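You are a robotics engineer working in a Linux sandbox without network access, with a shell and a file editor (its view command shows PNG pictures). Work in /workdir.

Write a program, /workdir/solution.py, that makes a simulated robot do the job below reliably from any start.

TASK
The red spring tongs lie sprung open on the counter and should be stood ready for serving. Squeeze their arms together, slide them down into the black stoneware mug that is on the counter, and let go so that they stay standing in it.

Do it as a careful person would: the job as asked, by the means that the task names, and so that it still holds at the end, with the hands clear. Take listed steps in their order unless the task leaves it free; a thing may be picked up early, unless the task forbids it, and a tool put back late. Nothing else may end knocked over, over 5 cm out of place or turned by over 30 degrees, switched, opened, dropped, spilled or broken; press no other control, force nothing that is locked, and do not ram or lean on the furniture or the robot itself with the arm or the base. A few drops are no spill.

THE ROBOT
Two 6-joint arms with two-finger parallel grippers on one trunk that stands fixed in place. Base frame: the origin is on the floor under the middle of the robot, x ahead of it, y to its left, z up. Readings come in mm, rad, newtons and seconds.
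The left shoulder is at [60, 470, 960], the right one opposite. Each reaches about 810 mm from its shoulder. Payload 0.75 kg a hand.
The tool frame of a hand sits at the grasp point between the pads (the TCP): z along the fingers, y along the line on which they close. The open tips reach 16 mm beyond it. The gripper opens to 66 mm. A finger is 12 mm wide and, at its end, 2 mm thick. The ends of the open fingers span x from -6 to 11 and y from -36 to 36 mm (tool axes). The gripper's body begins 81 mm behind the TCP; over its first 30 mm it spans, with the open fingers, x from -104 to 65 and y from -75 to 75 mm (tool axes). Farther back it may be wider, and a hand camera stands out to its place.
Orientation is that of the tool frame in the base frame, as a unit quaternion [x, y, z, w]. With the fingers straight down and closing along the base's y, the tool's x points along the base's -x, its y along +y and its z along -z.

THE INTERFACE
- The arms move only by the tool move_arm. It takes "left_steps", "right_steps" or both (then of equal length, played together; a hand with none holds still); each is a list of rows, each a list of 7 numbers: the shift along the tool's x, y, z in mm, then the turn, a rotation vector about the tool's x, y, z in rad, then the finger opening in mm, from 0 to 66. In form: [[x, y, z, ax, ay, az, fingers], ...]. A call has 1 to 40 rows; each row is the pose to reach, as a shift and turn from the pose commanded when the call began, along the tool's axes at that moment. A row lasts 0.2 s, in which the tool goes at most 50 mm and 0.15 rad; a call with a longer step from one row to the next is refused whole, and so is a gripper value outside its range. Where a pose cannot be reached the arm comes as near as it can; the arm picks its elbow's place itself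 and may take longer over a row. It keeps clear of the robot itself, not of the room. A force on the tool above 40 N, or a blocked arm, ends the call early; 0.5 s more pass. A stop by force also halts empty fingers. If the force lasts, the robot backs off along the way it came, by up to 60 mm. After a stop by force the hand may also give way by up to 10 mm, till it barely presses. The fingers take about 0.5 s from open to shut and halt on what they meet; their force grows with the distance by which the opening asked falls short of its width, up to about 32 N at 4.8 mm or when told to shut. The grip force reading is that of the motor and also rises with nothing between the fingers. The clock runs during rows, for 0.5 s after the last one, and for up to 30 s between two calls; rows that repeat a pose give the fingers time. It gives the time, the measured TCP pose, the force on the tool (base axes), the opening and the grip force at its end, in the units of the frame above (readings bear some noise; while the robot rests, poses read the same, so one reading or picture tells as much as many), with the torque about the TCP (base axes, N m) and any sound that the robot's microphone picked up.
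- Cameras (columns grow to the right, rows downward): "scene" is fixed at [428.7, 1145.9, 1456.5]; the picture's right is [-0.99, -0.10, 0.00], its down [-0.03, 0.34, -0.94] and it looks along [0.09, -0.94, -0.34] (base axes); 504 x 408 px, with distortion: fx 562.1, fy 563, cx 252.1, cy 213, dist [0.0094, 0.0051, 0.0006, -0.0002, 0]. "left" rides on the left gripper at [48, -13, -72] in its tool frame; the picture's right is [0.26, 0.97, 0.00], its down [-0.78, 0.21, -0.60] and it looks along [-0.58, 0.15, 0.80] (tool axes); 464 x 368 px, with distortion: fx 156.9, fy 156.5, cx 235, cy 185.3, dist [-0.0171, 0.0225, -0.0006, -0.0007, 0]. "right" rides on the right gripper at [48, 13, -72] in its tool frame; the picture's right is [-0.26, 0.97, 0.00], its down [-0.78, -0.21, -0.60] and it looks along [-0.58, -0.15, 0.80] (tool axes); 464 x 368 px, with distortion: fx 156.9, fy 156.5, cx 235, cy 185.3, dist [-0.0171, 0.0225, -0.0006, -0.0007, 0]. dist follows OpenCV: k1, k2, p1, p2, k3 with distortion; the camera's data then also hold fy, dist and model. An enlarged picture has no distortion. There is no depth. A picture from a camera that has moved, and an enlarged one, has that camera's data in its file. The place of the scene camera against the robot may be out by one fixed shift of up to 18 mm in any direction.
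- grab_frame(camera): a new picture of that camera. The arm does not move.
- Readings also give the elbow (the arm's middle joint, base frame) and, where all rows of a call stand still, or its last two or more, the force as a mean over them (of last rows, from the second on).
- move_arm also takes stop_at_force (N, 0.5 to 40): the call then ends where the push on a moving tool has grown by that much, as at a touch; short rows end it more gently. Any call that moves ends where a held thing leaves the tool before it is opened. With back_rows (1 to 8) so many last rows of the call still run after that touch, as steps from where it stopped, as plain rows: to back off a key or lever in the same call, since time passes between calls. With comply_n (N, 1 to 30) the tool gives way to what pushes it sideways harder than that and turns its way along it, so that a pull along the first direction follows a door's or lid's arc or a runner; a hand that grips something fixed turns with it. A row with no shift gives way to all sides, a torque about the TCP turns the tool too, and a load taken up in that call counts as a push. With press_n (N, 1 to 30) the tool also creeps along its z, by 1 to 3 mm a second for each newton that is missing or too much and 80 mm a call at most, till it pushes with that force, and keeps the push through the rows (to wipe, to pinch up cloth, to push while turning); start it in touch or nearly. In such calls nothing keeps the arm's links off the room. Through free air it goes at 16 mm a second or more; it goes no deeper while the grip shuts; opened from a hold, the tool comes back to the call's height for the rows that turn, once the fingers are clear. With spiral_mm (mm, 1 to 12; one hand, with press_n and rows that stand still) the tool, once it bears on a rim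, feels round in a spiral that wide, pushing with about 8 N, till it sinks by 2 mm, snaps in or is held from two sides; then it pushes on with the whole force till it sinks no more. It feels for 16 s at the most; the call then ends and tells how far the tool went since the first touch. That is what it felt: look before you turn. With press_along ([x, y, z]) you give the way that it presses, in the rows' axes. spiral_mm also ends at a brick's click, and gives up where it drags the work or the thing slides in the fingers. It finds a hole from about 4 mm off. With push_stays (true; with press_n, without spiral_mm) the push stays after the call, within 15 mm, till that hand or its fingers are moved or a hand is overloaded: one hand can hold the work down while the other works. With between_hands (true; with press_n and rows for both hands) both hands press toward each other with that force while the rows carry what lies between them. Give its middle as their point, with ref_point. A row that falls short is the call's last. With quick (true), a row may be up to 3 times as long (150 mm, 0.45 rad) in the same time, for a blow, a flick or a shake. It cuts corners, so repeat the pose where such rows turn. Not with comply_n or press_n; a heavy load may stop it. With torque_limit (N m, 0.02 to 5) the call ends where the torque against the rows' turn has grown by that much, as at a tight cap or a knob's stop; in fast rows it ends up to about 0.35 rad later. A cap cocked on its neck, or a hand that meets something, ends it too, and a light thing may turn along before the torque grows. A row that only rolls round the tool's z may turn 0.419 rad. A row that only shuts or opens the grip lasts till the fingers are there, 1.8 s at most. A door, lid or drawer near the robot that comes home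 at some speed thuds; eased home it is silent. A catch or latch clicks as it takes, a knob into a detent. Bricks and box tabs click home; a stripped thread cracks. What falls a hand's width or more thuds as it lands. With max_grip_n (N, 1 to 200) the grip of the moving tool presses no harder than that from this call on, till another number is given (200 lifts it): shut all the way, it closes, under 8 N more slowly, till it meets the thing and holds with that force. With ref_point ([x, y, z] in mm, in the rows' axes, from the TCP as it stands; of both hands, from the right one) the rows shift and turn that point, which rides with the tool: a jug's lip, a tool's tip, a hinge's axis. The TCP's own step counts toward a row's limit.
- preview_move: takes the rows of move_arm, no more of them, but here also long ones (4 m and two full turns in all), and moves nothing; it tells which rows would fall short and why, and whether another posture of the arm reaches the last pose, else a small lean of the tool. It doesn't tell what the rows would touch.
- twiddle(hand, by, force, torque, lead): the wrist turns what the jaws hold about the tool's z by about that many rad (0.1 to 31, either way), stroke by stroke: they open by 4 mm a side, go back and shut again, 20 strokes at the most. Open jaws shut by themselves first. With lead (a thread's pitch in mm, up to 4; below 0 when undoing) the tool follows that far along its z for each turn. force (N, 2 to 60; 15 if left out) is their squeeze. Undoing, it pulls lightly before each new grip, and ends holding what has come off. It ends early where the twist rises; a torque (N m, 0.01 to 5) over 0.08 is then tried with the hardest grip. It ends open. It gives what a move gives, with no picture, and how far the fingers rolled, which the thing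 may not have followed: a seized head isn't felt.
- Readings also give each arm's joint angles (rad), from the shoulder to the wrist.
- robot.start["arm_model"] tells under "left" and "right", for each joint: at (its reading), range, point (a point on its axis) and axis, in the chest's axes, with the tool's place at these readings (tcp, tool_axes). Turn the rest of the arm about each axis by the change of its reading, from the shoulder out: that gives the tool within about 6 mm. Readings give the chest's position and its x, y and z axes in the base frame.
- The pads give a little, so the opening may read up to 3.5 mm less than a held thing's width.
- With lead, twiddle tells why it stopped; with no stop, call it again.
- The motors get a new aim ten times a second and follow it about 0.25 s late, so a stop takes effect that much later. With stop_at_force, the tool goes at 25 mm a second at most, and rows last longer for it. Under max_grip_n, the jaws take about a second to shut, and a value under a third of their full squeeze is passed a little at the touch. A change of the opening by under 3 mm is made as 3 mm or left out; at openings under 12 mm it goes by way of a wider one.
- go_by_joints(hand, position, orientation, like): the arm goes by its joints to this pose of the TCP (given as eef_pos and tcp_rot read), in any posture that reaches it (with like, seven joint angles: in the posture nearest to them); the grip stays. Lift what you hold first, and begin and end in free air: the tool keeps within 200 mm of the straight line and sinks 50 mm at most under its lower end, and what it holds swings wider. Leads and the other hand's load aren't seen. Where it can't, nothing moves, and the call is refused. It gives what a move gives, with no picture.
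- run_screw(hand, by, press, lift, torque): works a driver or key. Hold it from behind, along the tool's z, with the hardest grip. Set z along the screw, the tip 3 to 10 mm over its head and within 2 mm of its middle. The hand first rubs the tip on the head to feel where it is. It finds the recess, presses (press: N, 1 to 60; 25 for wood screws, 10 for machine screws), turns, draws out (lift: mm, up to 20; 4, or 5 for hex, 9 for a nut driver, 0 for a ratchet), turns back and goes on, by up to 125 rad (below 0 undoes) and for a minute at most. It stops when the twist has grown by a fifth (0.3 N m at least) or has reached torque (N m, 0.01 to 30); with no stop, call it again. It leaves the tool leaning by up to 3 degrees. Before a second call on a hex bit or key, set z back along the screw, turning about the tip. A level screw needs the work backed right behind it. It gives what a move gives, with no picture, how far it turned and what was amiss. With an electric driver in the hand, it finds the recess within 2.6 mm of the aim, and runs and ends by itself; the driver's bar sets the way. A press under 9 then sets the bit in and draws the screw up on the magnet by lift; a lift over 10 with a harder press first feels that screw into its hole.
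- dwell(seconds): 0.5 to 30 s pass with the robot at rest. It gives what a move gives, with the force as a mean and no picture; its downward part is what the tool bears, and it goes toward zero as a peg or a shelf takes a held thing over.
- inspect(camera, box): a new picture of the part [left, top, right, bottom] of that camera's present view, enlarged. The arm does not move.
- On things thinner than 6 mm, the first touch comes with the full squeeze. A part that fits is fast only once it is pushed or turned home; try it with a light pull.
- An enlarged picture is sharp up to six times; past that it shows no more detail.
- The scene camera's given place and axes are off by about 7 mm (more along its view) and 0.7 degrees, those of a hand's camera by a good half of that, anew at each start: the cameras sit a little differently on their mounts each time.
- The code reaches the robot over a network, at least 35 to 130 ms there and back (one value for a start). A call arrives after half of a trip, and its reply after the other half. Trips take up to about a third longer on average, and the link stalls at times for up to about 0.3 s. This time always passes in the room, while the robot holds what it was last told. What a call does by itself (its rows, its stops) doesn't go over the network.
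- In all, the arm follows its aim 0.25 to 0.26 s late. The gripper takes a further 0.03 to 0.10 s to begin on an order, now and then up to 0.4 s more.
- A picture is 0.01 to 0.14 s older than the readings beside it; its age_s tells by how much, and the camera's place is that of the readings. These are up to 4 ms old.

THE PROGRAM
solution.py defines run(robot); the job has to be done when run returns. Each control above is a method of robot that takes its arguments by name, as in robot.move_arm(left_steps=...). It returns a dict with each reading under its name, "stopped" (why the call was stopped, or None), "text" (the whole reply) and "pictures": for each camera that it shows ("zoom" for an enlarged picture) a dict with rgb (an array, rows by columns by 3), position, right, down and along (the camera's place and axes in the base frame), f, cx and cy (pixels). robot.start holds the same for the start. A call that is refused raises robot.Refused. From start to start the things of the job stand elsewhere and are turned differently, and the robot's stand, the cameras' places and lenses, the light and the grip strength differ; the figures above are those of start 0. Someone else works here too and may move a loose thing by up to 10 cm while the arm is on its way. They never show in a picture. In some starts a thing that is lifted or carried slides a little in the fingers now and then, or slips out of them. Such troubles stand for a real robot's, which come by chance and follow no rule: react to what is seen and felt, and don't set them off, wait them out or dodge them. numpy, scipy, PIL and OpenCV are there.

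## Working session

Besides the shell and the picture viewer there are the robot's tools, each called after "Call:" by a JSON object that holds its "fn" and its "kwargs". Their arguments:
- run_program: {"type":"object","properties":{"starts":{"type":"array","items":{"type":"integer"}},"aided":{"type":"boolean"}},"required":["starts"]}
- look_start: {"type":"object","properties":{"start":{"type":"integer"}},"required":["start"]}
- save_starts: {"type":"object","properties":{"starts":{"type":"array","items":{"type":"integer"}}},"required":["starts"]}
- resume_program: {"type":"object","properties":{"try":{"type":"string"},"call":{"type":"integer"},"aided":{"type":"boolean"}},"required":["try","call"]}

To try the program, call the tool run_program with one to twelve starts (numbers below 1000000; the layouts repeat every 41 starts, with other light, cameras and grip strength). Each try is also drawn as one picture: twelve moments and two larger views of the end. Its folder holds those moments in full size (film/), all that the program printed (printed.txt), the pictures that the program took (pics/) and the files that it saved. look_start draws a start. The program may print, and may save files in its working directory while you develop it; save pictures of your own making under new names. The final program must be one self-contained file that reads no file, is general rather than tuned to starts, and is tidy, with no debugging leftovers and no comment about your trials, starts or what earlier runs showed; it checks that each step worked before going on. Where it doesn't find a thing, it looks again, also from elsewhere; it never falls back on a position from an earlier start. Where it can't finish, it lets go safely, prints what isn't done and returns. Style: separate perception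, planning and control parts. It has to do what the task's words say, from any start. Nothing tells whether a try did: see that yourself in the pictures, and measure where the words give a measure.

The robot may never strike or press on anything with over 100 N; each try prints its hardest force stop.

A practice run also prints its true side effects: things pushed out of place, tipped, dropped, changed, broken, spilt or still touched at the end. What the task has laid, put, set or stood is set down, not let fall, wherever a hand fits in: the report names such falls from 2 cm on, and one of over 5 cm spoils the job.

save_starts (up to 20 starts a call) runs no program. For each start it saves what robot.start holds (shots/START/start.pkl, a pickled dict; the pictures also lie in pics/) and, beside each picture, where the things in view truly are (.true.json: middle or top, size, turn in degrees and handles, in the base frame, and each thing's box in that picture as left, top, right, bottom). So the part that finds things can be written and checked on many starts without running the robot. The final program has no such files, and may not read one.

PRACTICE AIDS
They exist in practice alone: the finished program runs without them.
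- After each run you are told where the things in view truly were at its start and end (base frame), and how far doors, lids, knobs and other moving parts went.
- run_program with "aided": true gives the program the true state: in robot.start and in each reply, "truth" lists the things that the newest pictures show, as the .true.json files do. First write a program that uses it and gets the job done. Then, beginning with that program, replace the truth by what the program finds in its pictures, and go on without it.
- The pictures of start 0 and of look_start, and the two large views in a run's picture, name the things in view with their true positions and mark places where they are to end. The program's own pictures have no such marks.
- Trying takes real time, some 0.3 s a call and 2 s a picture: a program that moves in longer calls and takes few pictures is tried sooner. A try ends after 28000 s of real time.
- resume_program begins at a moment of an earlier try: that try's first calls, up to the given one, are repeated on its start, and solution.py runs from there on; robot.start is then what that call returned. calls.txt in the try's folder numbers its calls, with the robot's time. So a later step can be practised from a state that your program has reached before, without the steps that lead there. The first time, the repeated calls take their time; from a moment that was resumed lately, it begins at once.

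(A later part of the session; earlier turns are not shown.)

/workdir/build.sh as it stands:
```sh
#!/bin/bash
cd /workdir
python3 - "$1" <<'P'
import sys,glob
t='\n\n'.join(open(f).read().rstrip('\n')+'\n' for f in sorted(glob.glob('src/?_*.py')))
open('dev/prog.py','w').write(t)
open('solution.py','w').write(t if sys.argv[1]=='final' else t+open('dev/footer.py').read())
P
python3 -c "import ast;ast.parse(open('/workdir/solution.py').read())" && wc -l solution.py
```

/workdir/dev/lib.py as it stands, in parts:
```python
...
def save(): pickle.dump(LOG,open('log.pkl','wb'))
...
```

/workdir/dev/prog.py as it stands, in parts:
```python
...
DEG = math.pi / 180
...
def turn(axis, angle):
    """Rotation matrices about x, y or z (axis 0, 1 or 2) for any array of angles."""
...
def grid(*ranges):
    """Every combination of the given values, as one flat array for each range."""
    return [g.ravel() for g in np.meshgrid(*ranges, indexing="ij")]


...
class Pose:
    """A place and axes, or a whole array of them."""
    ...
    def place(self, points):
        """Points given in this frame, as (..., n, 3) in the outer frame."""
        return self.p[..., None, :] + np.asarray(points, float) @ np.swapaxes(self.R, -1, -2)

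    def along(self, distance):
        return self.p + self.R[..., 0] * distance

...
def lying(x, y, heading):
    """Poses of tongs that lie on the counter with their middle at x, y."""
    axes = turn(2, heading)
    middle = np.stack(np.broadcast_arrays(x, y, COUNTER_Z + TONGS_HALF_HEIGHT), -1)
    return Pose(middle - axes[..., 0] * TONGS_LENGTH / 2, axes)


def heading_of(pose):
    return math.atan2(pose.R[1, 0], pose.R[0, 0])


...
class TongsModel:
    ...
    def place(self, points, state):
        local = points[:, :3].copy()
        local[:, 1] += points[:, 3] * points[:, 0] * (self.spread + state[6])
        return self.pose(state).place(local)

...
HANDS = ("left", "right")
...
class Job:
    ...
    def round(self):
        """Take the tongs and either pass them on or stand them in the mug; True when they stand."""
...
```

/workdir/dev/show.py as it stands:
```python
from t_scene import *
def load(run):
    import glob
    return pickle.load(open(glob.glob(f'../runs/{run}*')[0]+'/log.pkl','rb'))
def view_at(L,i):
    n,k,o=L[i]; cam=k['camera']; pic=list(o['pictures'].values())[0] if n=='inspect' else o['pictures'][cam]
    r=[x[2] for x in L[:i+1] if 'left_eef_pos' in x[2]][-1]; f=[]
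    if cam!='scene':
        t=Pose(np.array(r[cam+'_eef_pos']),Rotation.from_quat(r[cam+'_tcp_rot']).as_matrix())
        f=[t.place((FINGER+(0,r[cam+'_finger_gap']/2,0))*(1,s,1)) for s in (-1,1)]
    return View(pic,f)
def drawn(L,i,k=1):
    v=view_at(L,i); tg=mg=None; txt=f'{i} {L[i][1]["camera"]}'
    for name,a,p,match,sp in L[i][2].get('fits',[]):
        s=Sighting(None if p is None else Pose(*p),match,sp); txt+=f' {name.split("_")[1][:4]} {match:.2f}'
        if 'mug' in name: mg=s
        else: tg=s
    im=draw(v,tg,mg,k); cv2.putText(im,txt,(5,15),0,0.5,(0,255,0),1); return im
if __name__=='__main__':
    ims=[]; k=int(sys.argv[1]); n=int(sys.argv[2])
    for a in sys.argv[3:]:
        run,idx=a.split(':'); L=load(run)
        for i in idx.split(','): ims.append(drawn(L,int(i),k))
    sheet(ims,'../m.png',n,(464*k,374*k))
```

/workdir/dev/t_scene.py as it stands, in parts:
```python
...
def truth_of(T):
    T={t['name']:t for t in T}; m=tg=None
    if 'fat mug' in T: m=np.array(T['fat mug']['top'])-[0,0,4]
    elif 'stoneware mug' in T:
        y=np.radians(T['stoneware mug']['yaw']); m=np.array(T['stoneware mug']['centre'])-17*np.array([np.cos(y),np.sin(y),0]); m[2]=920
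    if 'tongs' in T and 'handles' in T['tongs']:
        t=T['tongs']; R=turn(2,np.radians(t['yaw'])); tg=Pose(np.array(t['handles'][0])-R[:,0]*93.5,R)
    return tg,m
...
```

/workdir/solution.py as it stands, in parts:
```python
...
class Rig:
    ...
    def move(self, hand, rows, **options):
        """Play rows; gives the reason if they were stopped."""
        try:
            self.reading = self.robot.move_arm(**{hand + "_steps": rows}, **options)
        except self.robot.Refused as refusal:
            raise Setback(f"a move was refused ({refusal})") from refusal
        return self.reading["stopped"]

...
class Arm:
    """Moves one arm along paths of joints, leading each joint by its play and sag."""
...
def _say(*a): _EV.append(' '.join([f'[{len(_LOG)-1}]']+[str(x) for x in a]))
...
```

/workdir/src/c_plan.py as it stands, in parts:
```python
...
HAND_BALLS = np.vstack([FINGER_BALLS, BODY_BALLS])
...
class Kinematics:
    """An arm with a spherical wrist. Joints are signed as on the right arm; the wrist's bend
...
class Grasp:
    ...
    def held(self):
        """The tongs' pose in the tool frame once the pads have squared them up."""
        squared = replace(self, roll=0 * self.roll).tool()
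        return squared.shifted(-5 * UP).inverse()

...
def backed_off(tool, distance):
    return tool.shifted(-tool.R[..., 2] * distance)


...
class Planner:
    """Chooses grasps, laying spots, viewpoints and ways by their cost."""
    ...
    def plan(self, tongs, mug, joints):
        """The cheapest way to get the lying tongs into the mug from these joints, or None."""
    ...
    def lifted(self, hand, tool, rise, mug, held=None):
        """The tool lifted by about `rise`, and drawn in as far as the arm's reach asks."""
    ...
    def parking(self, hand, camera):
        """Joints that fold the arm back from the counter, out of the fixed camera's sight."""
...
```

View /workdir/m.png

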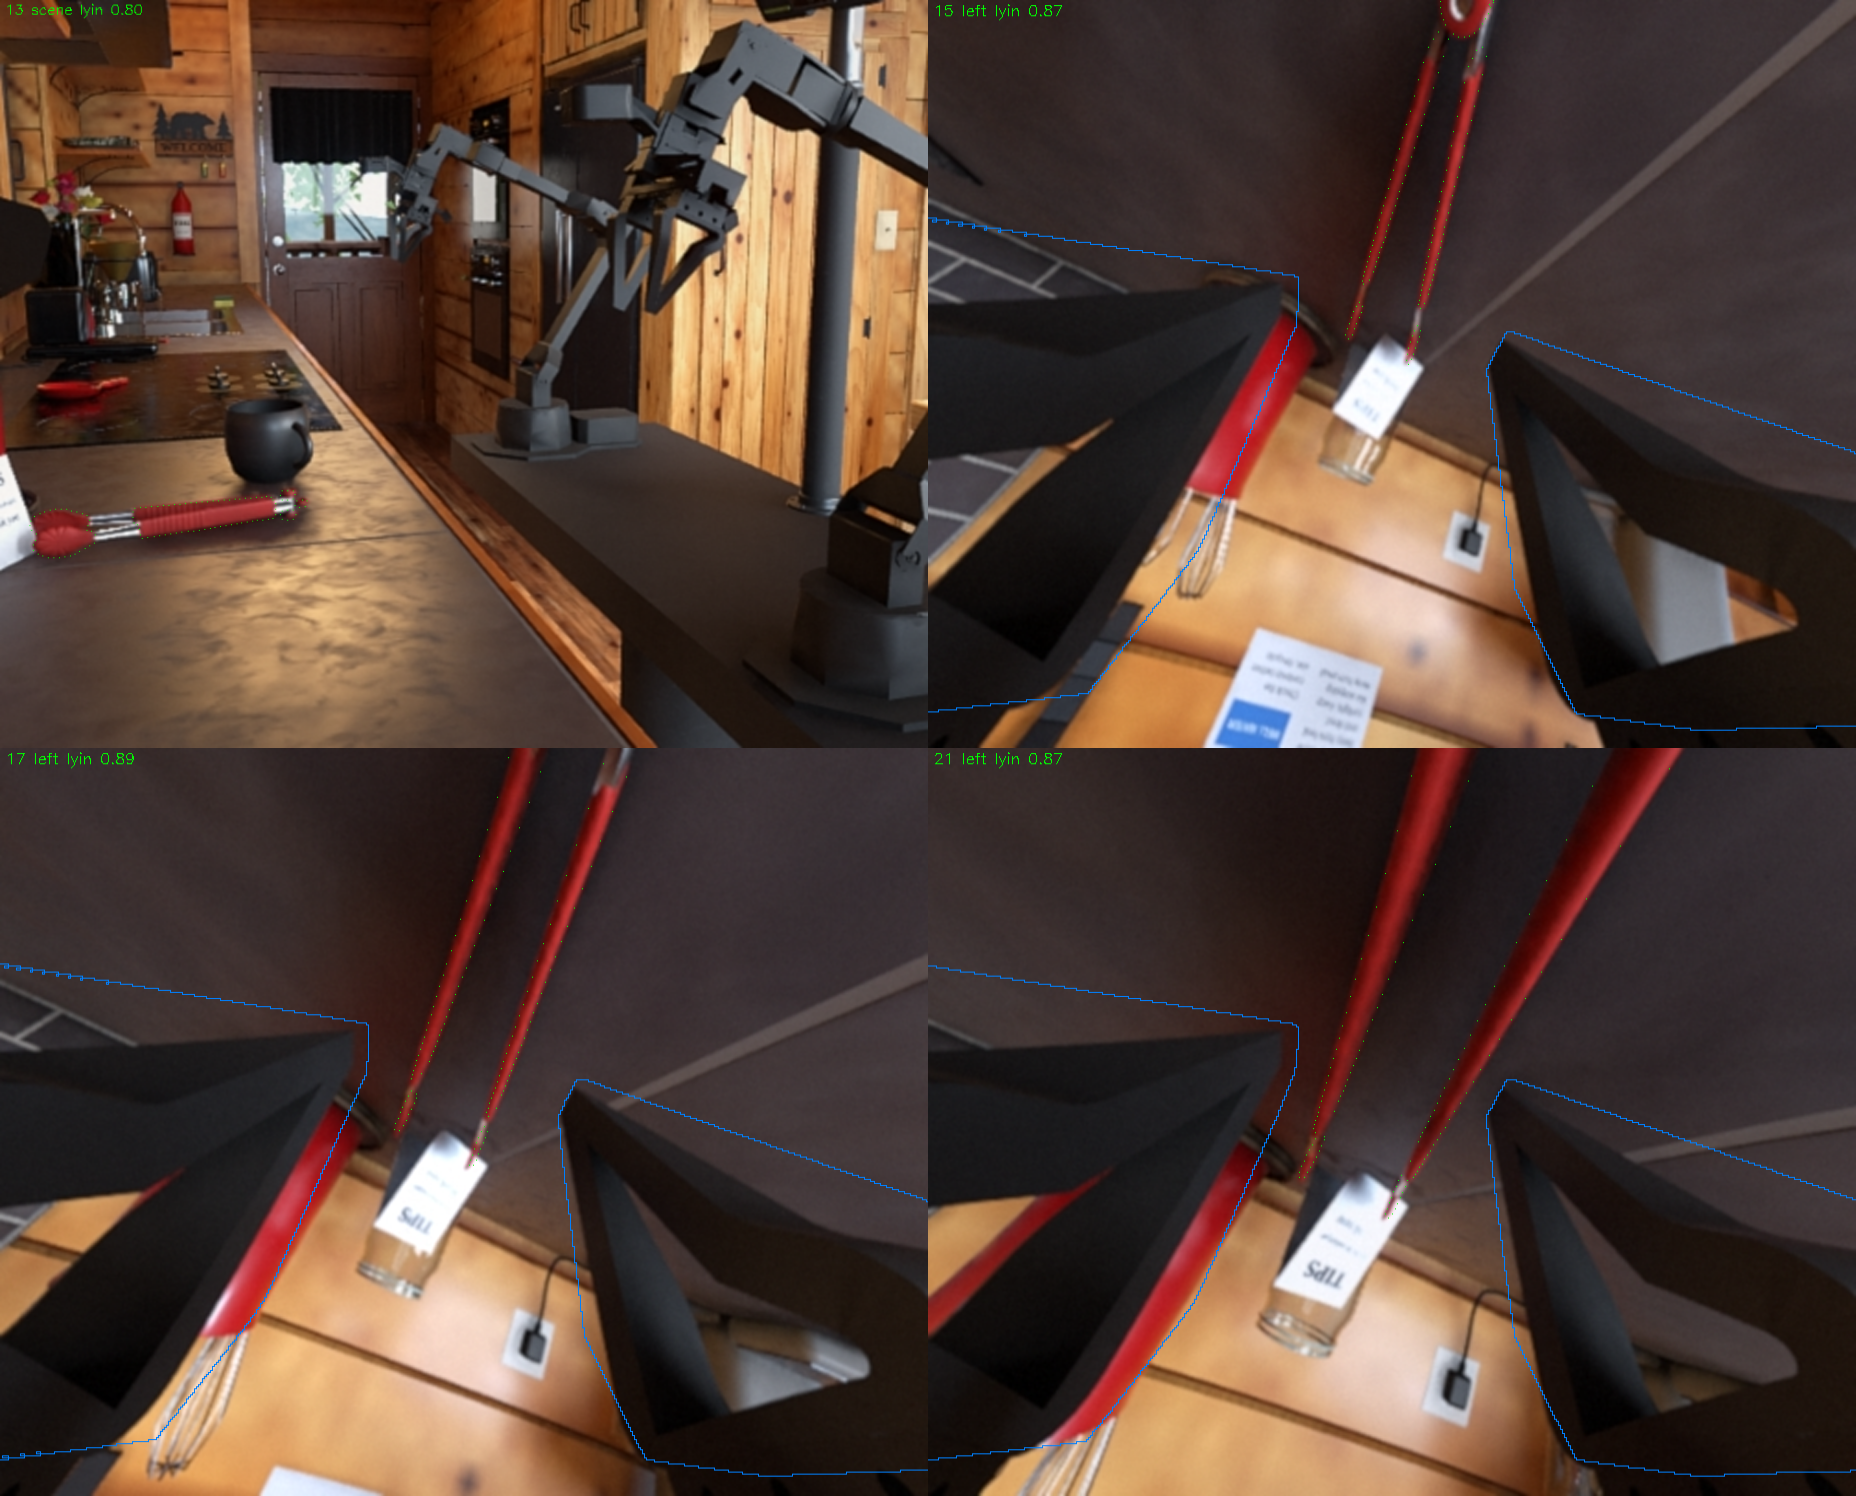

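```bash
cd /workdir/dev; cat > t_cards.py <<'P'
import pickle,glob,json,re,numpy as np
cards={}; names={}; nud=[]
def take(n,ts):
    for t in ts:
        names.setdefault(t['name'],0); names[t['name']]+=1
        if 'card' in t['name'] and t['tilt']==0: cards.setdefault(n%41,(t['centre'],t['yaw']))
for f in glob.glob('../shots/*/pics/*.true.json'): take(int(f.split('/')[2]),json.load(open(f))['things'])
for d in sorted(glob.glob('../runs/0*')):
    try: L=pickle.load(open(d+'/log.pkl','rb'))
    except Exception: continue
    n=int(d.split('start')[1]); tg=[]
    for nm,k,o in L:
        take(n,o.get('truth',[]) or [])
        if min(o.get('left_finger_gap',66),o.get('right_finger_gap',66))<60: 
            tg.append(None)
        tg+=[t for t in o.get('truth',[]) or [] if t['name']=='tongs']
    tg=tg[:tg.index(None)] if None in tg else tg
    if tg:
        dv=np.array(tg[-1]['centre'])-tg[0]['centre']
        if np.linalg.norm(dv)>10: nud.append((d[8:],dv[:2].tolist(),tg[-1]['yaw']-tg[0]['yaw']))
print(names); print(sorted(cards.items())); print(nud)
pickle.dump(cards,open('cards.pkl','wb'))
P
python3 t_cards.py; cat t_nudge.py
```

```text
{'tongs': 3362, 'fat mug': 2263, 'stoneware mug': 3129, 'coffee drawer': 308, 'pod drawer': 123, 'wine glass': 135, 'tent card': 1381, 'left front burner knob': 834, 'left back burner knob': 471, 'large cup button': 9, 'right front burner knob': 250, 'turner': 2134, 'whisk': 2587, 'utensil crock': 1699, 'tip jar': 595, 'woven trivet': 1337, 'wooden spoon': 1570, 'top cutlery drawer': 1345, 'coin': 552, 'right back burner knob': 20, 'juice glass': 81, 'drinking glass': 5}
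[(0, ([879.0, 315.0, 968.0], -118.0)), (1, ([748.0, 315.0, 968.0], -118.0)), (2, ([775.0, 365.0, 968.0], -118.0)), (3, ([785.0, 137.0, 968.0], -118.0)), (4, ([842.0, 365.0, 968.0], -118.0)), (5, ([751.0, 315.0, 968.0], -118.0)), (6, ([861.0, 315.0, 968.0], -118.0)), (7, ([725.0, 315.0, 968.0], -118.0)), (8, ([694.0, 115.0, 968.0], -118.0)), (9, ([785.0, 139.0, 968.0], -118.0)), (10, ([785.0, 335.0, 968.0], -118.0)), (11, ([785.0, 278.0, 968.0], -118.0)), (12, ([914.0, 315.0, 968.0], -118.0)), (13, ([785.0, 178.0, 968.0], -118.0)), (14, ([702.0, 365.0, 968.0], -118.0)), (15, ([785.0, 100.0, 968.0], -118.0)), (16, ([749.0, 315.0, 968.0], -118.0)), (17, ([852.0, 315.0, 968.0], -118.0)), (18, ([654.0, 215.0, 968.0], -118.0)), (19, ([724.0, 315.0, 968.0], -118.0)), (20, ([779.0, 315.0, 968.0], -118.0)), (21, ([785.0, 225.0, 968.0], -118.0)), (22, ([835.0, 177.0, 968.0], -118.0)), (23, ([785.0, 217.0, 968.0], -118.0)), (24, ([701.0, 315.0, 968.0], -118.0)), (25, ([836.0, 215.0, 968.0], -118.0)), (26, ([785.0, 359.0, 968.0], -118.0)), (27, ([714.0, 265.0, 968.0], -118.0)), (28, ([738.0, 315.0, 968.0], -118.0)), (29, ([785.0, 202.0, 968.0], -118.0)), (30, ([828.0, 365.0, 968.0], -118.0))]
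[('005_start4', [-42.0, -56.0], 24.0), ('009_start7', [19.0, 67.0], -338.0), ('010_start1', [-53.0, -16.0], 18.0), ('010_start6', [-83.0, 2.0], 32.0), ('010_start8', [20.0, -51.0], 12.0), ('011_start10', [-88.0, -34.0], -38.0), ('011_start9', [93.0, 32.0], 20.0), ('012_start28', [44.0, 40.0], -8.0), ('012_start9', [-30.0, 39.0], -13.0), ('013_start18', [69.0, -66.0], 36.0), ('013_start2', [-48.0, 50.0], 24.0), ('014_start22', [62.0, -31.0], 0.0), ('014_start26', [-56.0, 10.0], 8.0), ('014_start42', [92.0, -20.0], -34.0)]
from t_scene import *
rng=np.random.default_rng(int(sys.argv[1])); bad=0; n=0; rolls=[]
for i in range(31):
    s=pickle.load(open(f'../shots/{i}/start.pkl','rb'))
    tg0,m0=truth_of(sum([json.load(open(f'../shots/{i}/pics/000_{c}.true.json'))['things'] for c in ('scene','left','right')],[]))
    P=Planner({h:Kinematics(s['arm_model'][h],np.array(s['chest position'])) for h in HANDS})
    J={h:P.parking(h,np.array(s['pictures']['scene']['position'])) for h in HANDS}; out=f'{i} {tg0.along(130)[:2].round()} h{heading_of(tg0)/DEG:.0f} sh{P.arms["left"].shoulder[:2].round()}'
    for k in range(5):
        a=rng.uniform(0,6.283); d=rng.uniform(50,100)*np.array([np.cos(a),np.sin(a),0]); tg=tg0; m=m0
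        if k==0: pass
        elif sys.argv[2]=='mug': m=m0+d
        else: tg=lying(*(tg0.along(130)+d)[:2],heading_of(tg0)+rng.uniform(-20,20)*DEG)
        c=tg.place([(x,0,0) for x in range(0,261,20)])
        if np.linalg.norm((c-m)[:,:2],axis=1).min()<80 or c[:,0].min()<325: continue
        p=P.plan(tg,m,J); n+=1
        if p is None: bad+=1; out+=f' NONE{(m if sys.argv[2]=="mug" else tg.along(130))[:2].round()}'
        else: out+=f' {p.hand[0]}{"R" if p.relay else ""}:s{p.grasp.station:.0f}p{p.grasp.pitch/DEG:.0f}r{p.grasp.roll/DEG:.0f}'
    print(out,flush=True)
print(bad,n)
```

```bash
cd /workdir/dev; nproc; cat > t_hazard.py <<'P'
from t_scene import *
from multiprocessing import Pool
cards=pickle.load(open('cards.pkl','rb'))
def cloud(c,yaw):
    u,h,s=grid(np.linspace(-35,35,11),np.linspace(0,1,13),[-1,1])
    return Pose(np.array([c[0],c[1],920.]),turn(2,yaw*DEG)).place(np.c_[u,s*30*(1-h),96*h])
def gap(c,r,pts): return (np.linalg.norm(c.reshape(-1,len(r),1,3)-pts,axis=-1).min(-1)-r).min()
def one(i):
    rng=np.random.default_rng(i); res=[]
    s=pickle.load(open(f'../shots/{i}/start.pkl','rb'))
    tg0,m=truth_of(sum([json.load(open(f'../shots/{i}/pics/000_{c}.true.json'))['things'] for c in ('scene','left','right')],[]))
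    P=Planner({h:Kinematics(s['arm_model'][h],np.array(s['chest position'])) for h in HANDS})
    J={h:P.parking(h,np.array(s['pictures']['scene']['position'])) for h in HANDS}; pts=cloud(*cards[i])
    for k in range(40):
        a=rng.uniform(0,6.283); d=rng.uniform(55,100)*np.array([np.cos(a),np.sin(a),0])
        tg=tg0 if k==0 else lying(*(tg0.along(130)+d)[:2],heading_of(tg0)+rng.uniform(-38,38)*DEG)
        arms=tg.place([(x,sd*(6.3+x*.113),0) for x in range(-20,261,10) for sd in(-1,1)])
        if np.linalg.norm((arms-m)[:,:2],axis=1).min()<55 or arms[:,0].min()<315: continue
        g0=gap(arms,np.full(len(arms),3.),pts)
        if g0<1: continue
        if g0>140: res.append((i,k,g0,999,999,999)); continue
        inner=tg.place([(x,f*(6.3+x*.113),0) for x in range(0,261,5) for f in np.linspace(-1,1,9)])
        g1=gap(inner,np.full(len(inner),3.),pts)
        p=P.plan(tg,m,J)
        if p is None: print('NONE',i,k); continue
        tool=tg@p.grasp.tool(); A=P.arms[p.hand]
        g2=min(gap(backed_off(tool,b).place(HAND_BALLS[:,:3]),HAND_BALLS[:,3],pts) for b in (0,22,45))
        up=P.lifted(p.hand,tool,105,m,p.grasp.held()); sh=(up.p-tool.p)*np.linspace(0,1,8)[:,None]
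        ax=tg.place([(x,0,0) for x in range(-20,261,10)])
        g3=gap(ax[None]+sh[:,None],np.full(len(ax),12.),pts)
        res.append((i,k,g0,g1,g2,g3))
    return res
if __name__=='__main__':
    R=np.array(sum(Pool(4).map(one,range(31)),[]))
    np.save('haz.npy',R); N=R[R[:,1]>0]; print('unmoved'); print(R[(R[:,1]==0)&(R[:,2]<140)].round())
    print(len(N),'near<20',(N[:,2]<20).sum(),'pinch',(N[:,3]<2).sum(),'hand<0',(N[:,4]<0).sum(),'hand<10',(N[:,4]<10).sum(),'lift<0',(N[:,5]<0).sum(),'lift<10',(N[:,5]<10).sum())
P
OMP_NUM_THREADS=1 timeout 550 python3 t_hazard.py
```

```text
2
NONE 16 13
unmoved
[[  1.   0. 139. 139. 142. 160.]
 [  2.   0.  64.  64. 101.  60.]
 [  4.   0. 119. 119. 179. 146.]
 [  5.   0.  73.  73. 205.  82.]
 [  7.   0. 124. 133. 192. 119.]
 [ 11.   0.  29.  49. 150.  21.]
 [ 14.   0.  41.  40. 106.  37.]
 [ 16.   0.  83.  83.  99.  83.]
 [ 18.   0. 106. 106. 184. 132.]
 [ 22.   0.  48.  48. 171.  52.]
 [ 23.   0. 136. 150. 220. 129.]
 [ 24.   0.  77.  77. 109.  93.]
 [ 26.   0.  78.  86. 127.  73.]
 [ 27.   0. 108. 108. 128. 130.]]
970 near<20 39 pinch 12 hand<0 2 hand<10 3 lift<0 16 lift<10 18
```

```bash
cd /workdir; cat > dev/inject.py <<'P'

# ---- dev only: my own deliberate release, to exercise the recovery path
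_play0=Arm._play; _st={'n':0,'done':False}
def _play(s,path,pace):
    if s.held is not None and not _st['done']:
        rng=np.random.default_rng(int(abs(s.rig.robot.start['left_eef_pos'][0])*10))
        which=int(rng.integers(0,2)); frac=rng.uniform(0.15,1.0) if which else rng.uniform(0.4,1)
        if _st['n']==which:
            _st['done']=True
            _play0(s,path[:max(1,int(len(path)*frac))],pace)
            _say('INJECT',which,round(frac,2),s.tool.p.round(),(s.tool@s.held).R[:,0].round(2))
            s.rig.move(s.hand,[[0.]*6+[66.]]*4); s.rig.move(s.hand,[[0.]*6+[0.]]*4)
            return 'injected'
        _st['n']+=1
    return _play0(s,path,pace)
Arm._play=_play
P
./build.sh dev; cat dev/inject.py >> solution.py
```

```text
1651 solution.py
```

Call:
{"fn": "run_program", "kwargs": {"starts": [43,45,46,47,48,49,54,55], "aided": true}}

```text
start 43: the program ran to its end; ended at 125 s after 64 calls; force stops 0; side effects: none; picture: runs/015_start43/film.png
truly, at the start (base frame, mm): tongs middle [615.0, 273.0, 935.0], turned -123.0 degrees; stoneware mug middle [550.0, -92.0, 966.0], turned -79.0 degrees
truly, at the end (base frame, mm): tongs middle [516.0, -35.0, 1052.0], turned -63.0 degrees; left front burner knob middle [480.0, -675.0, 935.0], turned to 0.0 degrees (shut 0.0, open 240.0); right front burner knob middle [480.0, -785.0, 935.0], turned to 0.0 degrees (shut 0.0, open 240.0)
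truly, parts that move: left front burner knob turns from 0 (shut) to 240 (open) degrees: 0 at the start, 0 to 0 on the way, 0 at the end; right front burner knob turns from 0 (shut) to 240 (open) degrees: 0 at the start, 0 to 0 on the way, 0 at the end; top cutlery drawer slides from 0 (shut) to 420 (open) mm: 0 at the start, 0 to 0 on the way, 0 at the end; coffee drawer slides from 0 (shut) to 420 (open) mm: 0 at the start, 0 to 0 on the way, 0 at the end
Starting over: the tongs moved away from under the hand.
Starting over: the tongs slipped out of the fingers.
Done: the tongs stand in the mug.

start 45: the program ran to its end; ended at 105 s after 60 calls; force stops 0; side effects: none; picture: runs/015_start45/film.png
truly, at the start (base frame, mm): tongs middle [607.0, 283.0, 935.0], turned -26.0 degrees; fat mug top [508.0, 5.0, 924.0], turned -98.0 degrees; left front burner knob middle [430.0, -675.0, 935.0], turned to 0.0 degrees (shut 0.0, open 240.0); stoneware mug middle [506.0, -12.0, 966.0], turned -98.0 degrees; right front burner knob middle [430.0, -785.0, 935.0], turned to 0.0 degrees (shut 0.0, open 240.0)
truly, at the end (base frame, mm): tongs middle [499.0, 3.0, 1059.0], turned 14.0 degrees; fat mug top [508.0, 5.0, 924.0], turned -98.0 degrees; left front burner knob middle [430.0, -675.0, 935.0], turned to 0.0 degrees (shut 0.0, open 240.0); left back burner knob middle [540.0, -675.0, 935.0], turned to 0.0 degrees (shut 0.0, open 240.0); right front burner knob middle [430.0, -785.0, 935.0], turned to 0.0 degrees (shut 0.0, open 240.0)
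truly, parts that move: left front burner knob turns from 0 (shut) to 240 (open) degrees: 0 at the start, 0 to 0 on the way, 0 at the end; right front burner knob turns from 0 (shut) to 240 (open) degrees: 0 at the start, 0 to 0 on the way, 0 at the end; top cutlery drawer slides from 0 (shut) to 420 (open) mm: 0 at the start, 0 to 0 on the way, 0 at the end; left back burner knob turns from 0 (shut) to 240 (open) degrees: 0 at the start, 0 to 0 on the way, 0 at the end
Starting over: the tongs slipped out of the fingers.
Done: the tongs stand in the mug.

start 46: the program ran to its end; ended at 243 s after 131 calls; force stops 0; side effects: none; picture: runs/015_start46/film.png
truly, at the start (base frame, mm): tongs middle [550.0, 160.0, 935.0], turned 27.0 degrees; fat mug top [636.0, -109.0, 924.0], turned -118.0 degrees; stoneware mug middle [628.0, -124.0, 966.0], turned -118.0 degrees
truly, at the end (base frame, mm): tongs middle [535.0, -10.0, 928.0], turned -5.0 degrees; fat mug top [636.0, -109.0, 924.0], turned -118.0 degrees; left front burner knob middle [480.0, -725.0, 935.0], turned to 0.0 degrees (shut 0.0, open 240.0)
truly, parts that move: left front burner knob turns from 0 (shut) to 240 (open) degrees: 0 at the start, 0 to 0 on the way, 0 at the end; top cutlery drawer slides from 0 (shut) to 420 (open) mm: 0 at the start, 0 to 0 on the way, 0 at the end
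Starting over: the tongs slipped out of the fingers.
Starting over: the tongs were not under the hand.
Starting over: the tongs were not under the hand.
Starting over: the tongs were not under the hand.
Starting over: the tongs were not under the hand.
Starting over: the tongs were not under the hand.
Starting over: the tongs were not under the hand.
Starting over: the tongs were not under the hand.
Starting over: the tongs were not under the hand.
Starting over: the tongs were not under the hand.
Not done: the tongs do not stand in the mug, because no attempt succeeded.

start 47: the program ran to its end; ended at 146 s after 70 calls; force stops 0; side effects: none; picture: runs/015_start47/film.png
truly, at the start (base frame, mm): tongs middle [544.0, 278.0, 935.0], turned -84.0 degrees; fat mug top [518.0, -65.0, 924.0], turned 142.0 degrees; stoneware mug middle [505.0, -55.0, 966.0], turned 142.0 degrees
truly, at the end (base frame, mm): tongs middle [484.0, -32.0, 1055.0], turned -35.0 degrees; fat mug top [518.0, -65.0, 924.0], turned 142.0 degrees; left front burner knob middle [430.0, -725.0, 935.0], turned to 0.0 degrees (shut 0.0, open 240.0)
truly, parts that move: left front burner knob turns from 0 (shut) to 240 (open) degrees: 0 at the start, 0 to 0 on the way, 0 at the end; coffee drawer slides from 0 (shut) to 420 (open) mm: 0 at the start, 0 to 0 on the way, 0 at the end; top cutlery drawer slides from 0 (shut) to 420 (open) mm: 0 at the start, 0 to 0 on the way, 0 at the end; left back burner knob turns from 0 (shut) to 240 (open) degrees: 0 at the start, 0 to 0 on the way, 0 at the end
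Starting over: the tongs moved away from under the hand.
Starting over: the tongs slipped out of the fingers.
Done: the tongs stand in the mug.

start 48: the program ran to its end; ended at 175 s after 87 calls; force stops 0; side effects: none; picture: runs/015_start48/film.png
truly, at the start (base frame, mm): tongs middle [472.0, 177.0, 935.0], turned 177.0 degrees; stoneware mug middle [502.0, -135.0, 966.0], turned 98.0 degrees
truly, at the end (base frame, mm): tongs middle [500.0, -161.0, 1059.0], turned 56.0 degrees; fat mug top [504.0, -152.0, 924.0], turned 98.0 degrees; left front burner knob middle [430.0, -725.0, 935.0], turned to 0.0 degrees (shut 0.0, open 240.0); left back burner knob middle [540.0, -725.0, 935.0], turned to 0.0 degrees (shut 0.0, open 240.0); stoneware mug middle [502.0, -135.0, 966.0], turned 98.0 degrees
truly, parts that move: left front burner knob turns from 0 (shut) to 240 (open) degrees: 0 at the start, 0 to 0 on the way, 0 at the end; top cutlery drawer slides from 0 (shut) to 420 (open) mm: 0 at the start, 0 to 0 on the way, 0 at the end; left back burner knob turns from 0 (shut) to 240 (open) degrees: 0 at the start, 0 to 0 on the way, 0 at the end
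Starting over: the tongs moved away from under the hand.
Starting over: the tongs slipped out of the fingers.
Done: the tongs stand in the mug.

start 49: the program ran to its end; ended at 179 s after 84 calls; force stops 0; side effects: none; picture: runs/015_start49/film.png
truly, at the start (base frame, mm): tongs middle [358.0, 119.0, 935.0], turned 82.0 degrees; stoneware mug middle [578.0, -233.0, 966.0], turned -78.0 degrees
truly, at the end (base frame, mm): tongs middle [576.0, -221.0, 1060.0], turned 91.0 degrees; fat mug top [575.0, -216.0, 924.0], turned -78.0 degrees; stoneware mug middle [579.0, -232.0, 966.0], turned -78.0 degrees; pod drawer middle [744.0, 493.0, 1194.0], slid to 0.0 (shut 0.0, open 85.0)
truly, parts that move: top cutlery drawer slides from 0 (shut) to 420 (open) mm: 0 at the start, 0 to 0 on the way, 0 at the end; coffee drawer slides from 0 (shut) to 420 (open) mm: 0 at the start, 0 to 0 on the way, 0 at the end; pod drawer slides from 0 (shut) to 85 (open) mm: 0 at the start, 0 to 0 on the way, 0 at the end
Starting over: the tongs slipped out of the fingers.
Done: the tongs stand in the mug.

start 54: the program ran to its end; ended at 199 s after 113 calls; force stops 0; side effects: none; picture: runs/015_start54/film.png
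truly, at the start (base frame, mm): tongs middle [447.0, 99.0, 935.0], turned 40.0 degrees; fat mug top [422.0, -140.0, 924.0], turned -75.0 degrees; stoneware mug middle [426.0, -156.0, 966.0], turned -75.0 degrees; coffee drawer middle [536.0, 602.0, 747.0], slid to 0.0 (shut 0.0, open 420.0)
truly, at the end (base frame, mm): tongs middle [459.0, 72.0, 957.0], turned 31.0 degrees; fat mug top [422.0, -140.0, 924.0], turned -75.0 degrees; left front burner knob middle [430.0, -725.0, 935.0], turned to 0.0 degrees (shut 0.0, open 240.0); stoneware mug middle [426.0, -156.0, 966.0], turned -75.0 degrees; left back burner knob middle [540.0, -725.0, 935.0], turned to 0.0 degrees (shut 0.0, open 240.0)
truly, parts that move: coffee drawer slides from 0 (shut) to 420 (open) mm: 0 at the start, 0 to 0 on the way, 0 at the end; left front burner knob turns from 0 (shut) to 240 (open) degrees: 0 at the start, 0 to 0 on the way, 0 at the end; left back burner knob turns from 0 (shut) to 240 (open) degrees: 0 at the start, 0 to 0 on the way, 0 at the end; top cutlery drawer slides from 0 (shut) to 420 (open) mm: 0 at the start, 0 to 0 on the way, 0 at the end
Starting over: the tongs slipped out of the fingers.
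Starting over: the tongs were not under the hand.
Starting over: the tongs were not under the hand.
Starting over: the tongs were not under the hand.
Starting over: the tongs were not under the hand.
Starting over: the tongs were not under the hand.
Starting over: the tongs were not under the hand.
Starting over: the tongs were not under the hand.
Starting over: the tongs were not under the hand.
Starting over: the tongs were not under the hand.
Not done: the tongs do not stand in the mug, because no attempt succeeded.

start 55: the program ran to its end; ended at 105 s after 54 calls; force stops 0; side effects: none; picture: runs/015_start55/film.png
truly, at the start (base frame, mm): tongs middle [486.0, 300.0, 935.0], turned 28.0 degrees; stoneware mug middle [458.0, -133.0, 966.0], turned -134.0 degrees
truly, at the end (base frame, mm): tongs middle [454.0, -74.0, 1052.0], turned -82.0 degrees; fat mug top [470.0, -121.0, 924.0], turned -134.0 degrees; left front burner knob middle [480.0, -675.0, 935.0], turned to 0.0 degrees (shut 0.0, open 240.0); stoneware mug middle [458.0, -133.0, 966.0], turned -134.0 degrees; right front burner knob middle [480.0, -785.0, 935.0], turned to 0.0 degrees (shut 0.0, open 240.0)
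truly, parts that move: left front burner knob turns from 0 (shut) to 240 (open) degrees: 0 at the start, 0 to 0 on the way, 0 at the end; right front burner knob turns from 0 (shut) to 240 (open) degrees: 0 at the start, 0 to 0 on the way, 0 at the end; top cutlery drawer slides from 0 (shut) to 420 (open) mm: 0 at the start, 0 to 0 on the way, 0 at the end; coffee drawer slides from 0 (shut) to 420 (open) mm: 0 at the start, 0 to 0 on the way, 0 at the end
Starting over: the tongs slipped out of the fingers.
Done: the tongs stand in the mug.
```

```bash
cd /workdir; grep -H INJECT runs/015_*/events.txt | cut -c6-; for s in 46 54; do grep -A22 INJECT runs/015_start$s/events.txt | grep -v follow | cut -c1-150; python3 - <<P
import pickle
L=pickle.load(open('/workdir/runs/015_start$s/log.pkl','rb'))
print([t for n,k,o in L for t in o.get('truth',[]) if t['name']=='tongs'][-1])
P
done
```

```text
015_start43/events.txt:[25] INJECT 0 0.89 [ 527.  353. 1018.] [-0.26 -0.96 -0.03]
015_start45/events.txt:[20] INJECT 0 0.71 [566. 281. 998.] [ 0.91 -0.41 -0.07]
015_start46/events.txt:[20] INJECT 1 0.16 [ 486.  141. 1103.] [0.94 0.35 0.04]
015_start47/events.txt:[30] INJECT 1 0.46 [ 523.  143. 1213.] [-0.36 -0.86 -0.37]
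015_start48/events.txt:[26] INJECT 0 0.46 [531. 159. 973.] [-1.   -0.07  0.01]
015_start49/events.txt:[20] INJECT 1 0.84 [ 541. -168. 1218.] [-0.03  0.48 -0.88]
015_start54/events.txt:[26] INJECT 0 0.61 [442. 109. 990.] [0.79 0.62 0.03]
015_start55/events.txt:[18] INJECT 1 0.34 [ 467.  105. 1213.] [ 0.88  0.47 -0.04]
[20] INJECT 1 0.16 [ 486.  141. 1103.] [0.94 0.35 0.04]
[23] grip left gap 65.7 0.0
[25] find_mug scene grab 0.75 [652. -94. 923.] lean [-1. -0.] err [16. 15.  3.] 0.7s
[26] find_lying_tongs scene grab 0.30 [513.  25. 950.] dir [ 0.97 -0.26 -0.01] sp 0.115 err [11. 33. 11.] 0.5s
[27] find_lying_tongs left grab 0.00  0.1s
[28] find_lying_tongs right grab 0.00  0.1s
[30] find_lying_tongs left grab 0.62 [486.   5. 938.] dir [ 1.   -0.08  0.01] sp 0.110 err [-16.  13.  -1.] 0.5s
[31] find_lying_tongs left insp 0.53 [487.  -9. 923.] dir [ 0.99 -0.13 -0.05] sp 0.100 err [-15.  -1. -16.] 0.5s
[31] plan right s120 p25 r14 f0 relay False
[34] find_lying_tongs right grab 0.27 [492.  -3. 937.] dir [-0.97  0.23 -0.  ] sp 0.112 err [-10.   5.  -2.] 0.4s
[36] find_mug scene grab 0.74 [652. -96. 923.] lean [-1. -0.] err [16. 13.  3.] 0.7s
[37] find_mug scene insp 0.81 [650. -83. 927.] lean [0. 0.] err [14. 26.  7.] 0.1s
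[39] find_lying_tongs left grab 0.59 [485.   5. 939.] dir [ 1.  -0.1 -0. ] sp 0.111 err [-17.  13.  -0.] 0.5s
[40] find_lying_tongs left insp 0.51 [485.   4. 937.] dir [ 1.   -0.09 -0.01] sp 0.101 err [-17.  12.  -2.] 0.5s
[40] plan right s105 p25 r14 f0 relay False
{'name': 'tongs', 'centre': [535.0, -10.0, 928.0], 'size': [269.0, 45.0, 30.0], 'yaw': -5.0, 'tilt': 90, 'foot_top_z': [890.0, 965.0], 'handles': [[502.0, -8.0, 939.0]]}
[26] INJECT 0 0.61 [442. 109. 990.] [0.79 0.62 0.03]
[29] grip left gap 66.1 0.2
[32] find_mug scene grab 0.71 [ 436. -132.  941.] lean [-1. -0.] err [14.  8. 21.] 0.3s
[33] find_mug scene insp 0.74 [ 439. -100.  947.] lean [-1.  1.] err [17. 40. 27.] 0.1s
[34] find_lying_tongs scene grab 0.27 [496. -91. 934.] dir [-0.82  0.57 -0.04] sp 0.116 err [  62. -147.   -5.] 0.6s
[35] find_lying_tongs left grab 0.72 [383. 105. 944.] dir [ 0.92  0.4  -0.  ] sp 0.119 err [-51.  49.   5.] 0.4s
[36] find_lying_tongs left grab 0.71 [379. 111. 949.] dir [ 0.93  0.36 -0.04] sp 0.117 err [-55.  55.  10.] 0.4s
[36] plan left s120 p5 r0 f0 relay False
[38] find_lying_tongs left grab 0.31 [438.  64. 932.] dir [0.91 0.42 0.02] sp 0.110 err [ 4.  8. -7.] 0.3s
[40] find_mug scene grab 0.67 [ 436. -136.  940.] lean [-1. -0.] err [14.  4. 20.] 0.4s
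[41] find_mug scene insp 0.72 [439. -99. 947.] lean [-1.  1.] err [17. 41. 27.] 0.1s
[43] find_lying_tongs left grab 0.65 [434.  72. 910.] dir [ 0.92  0.4  -0.  ] sp 0.105 err [  0.  16. -29.] 0.5s
[44] find_lying_tongs left insp 0.51 [433.  88. 931.] dir [0.88 0.46 0.07] sp 0.100 err [-1. 32. -8.] 0.4s
[44] plan left s120 p5 r-7 f0 relay False
[46] find_lying_tongs left grab 0.24 [436.  62. 938.] dir [-0.8  -0.6  -0.01] sp 0.112 err [ 2.  6. -1.] 0.3s
[48] find_mug scene grab 0.67 [ 436. -134.  940.] lean [-1. -0.] err [14.  6. 20.] 0.4s
{'name': 'tongs', 'centre': [459.0, 72.0, 957.0], 'size': [269.0, 45.0, 30.0], 'yaw': 31.0, 'tilt': 90, 'foot_top_z': [919.0, 995.0], 'handles': [[434.0, 56.0, 939.0]]}
```

```bash
cd /workdir/dev; python3 show.py 1 4 015_start46:26,30,31,34 015_start54:34,35,44,38 && python3 -c "
from PIL import Image
im=Image.open('../m.png'); im.resize((int(im.width*1.05),int(im.height*1.05)),Image.LANCZOS).save('../m.png')"
```

```text
(no output)
```

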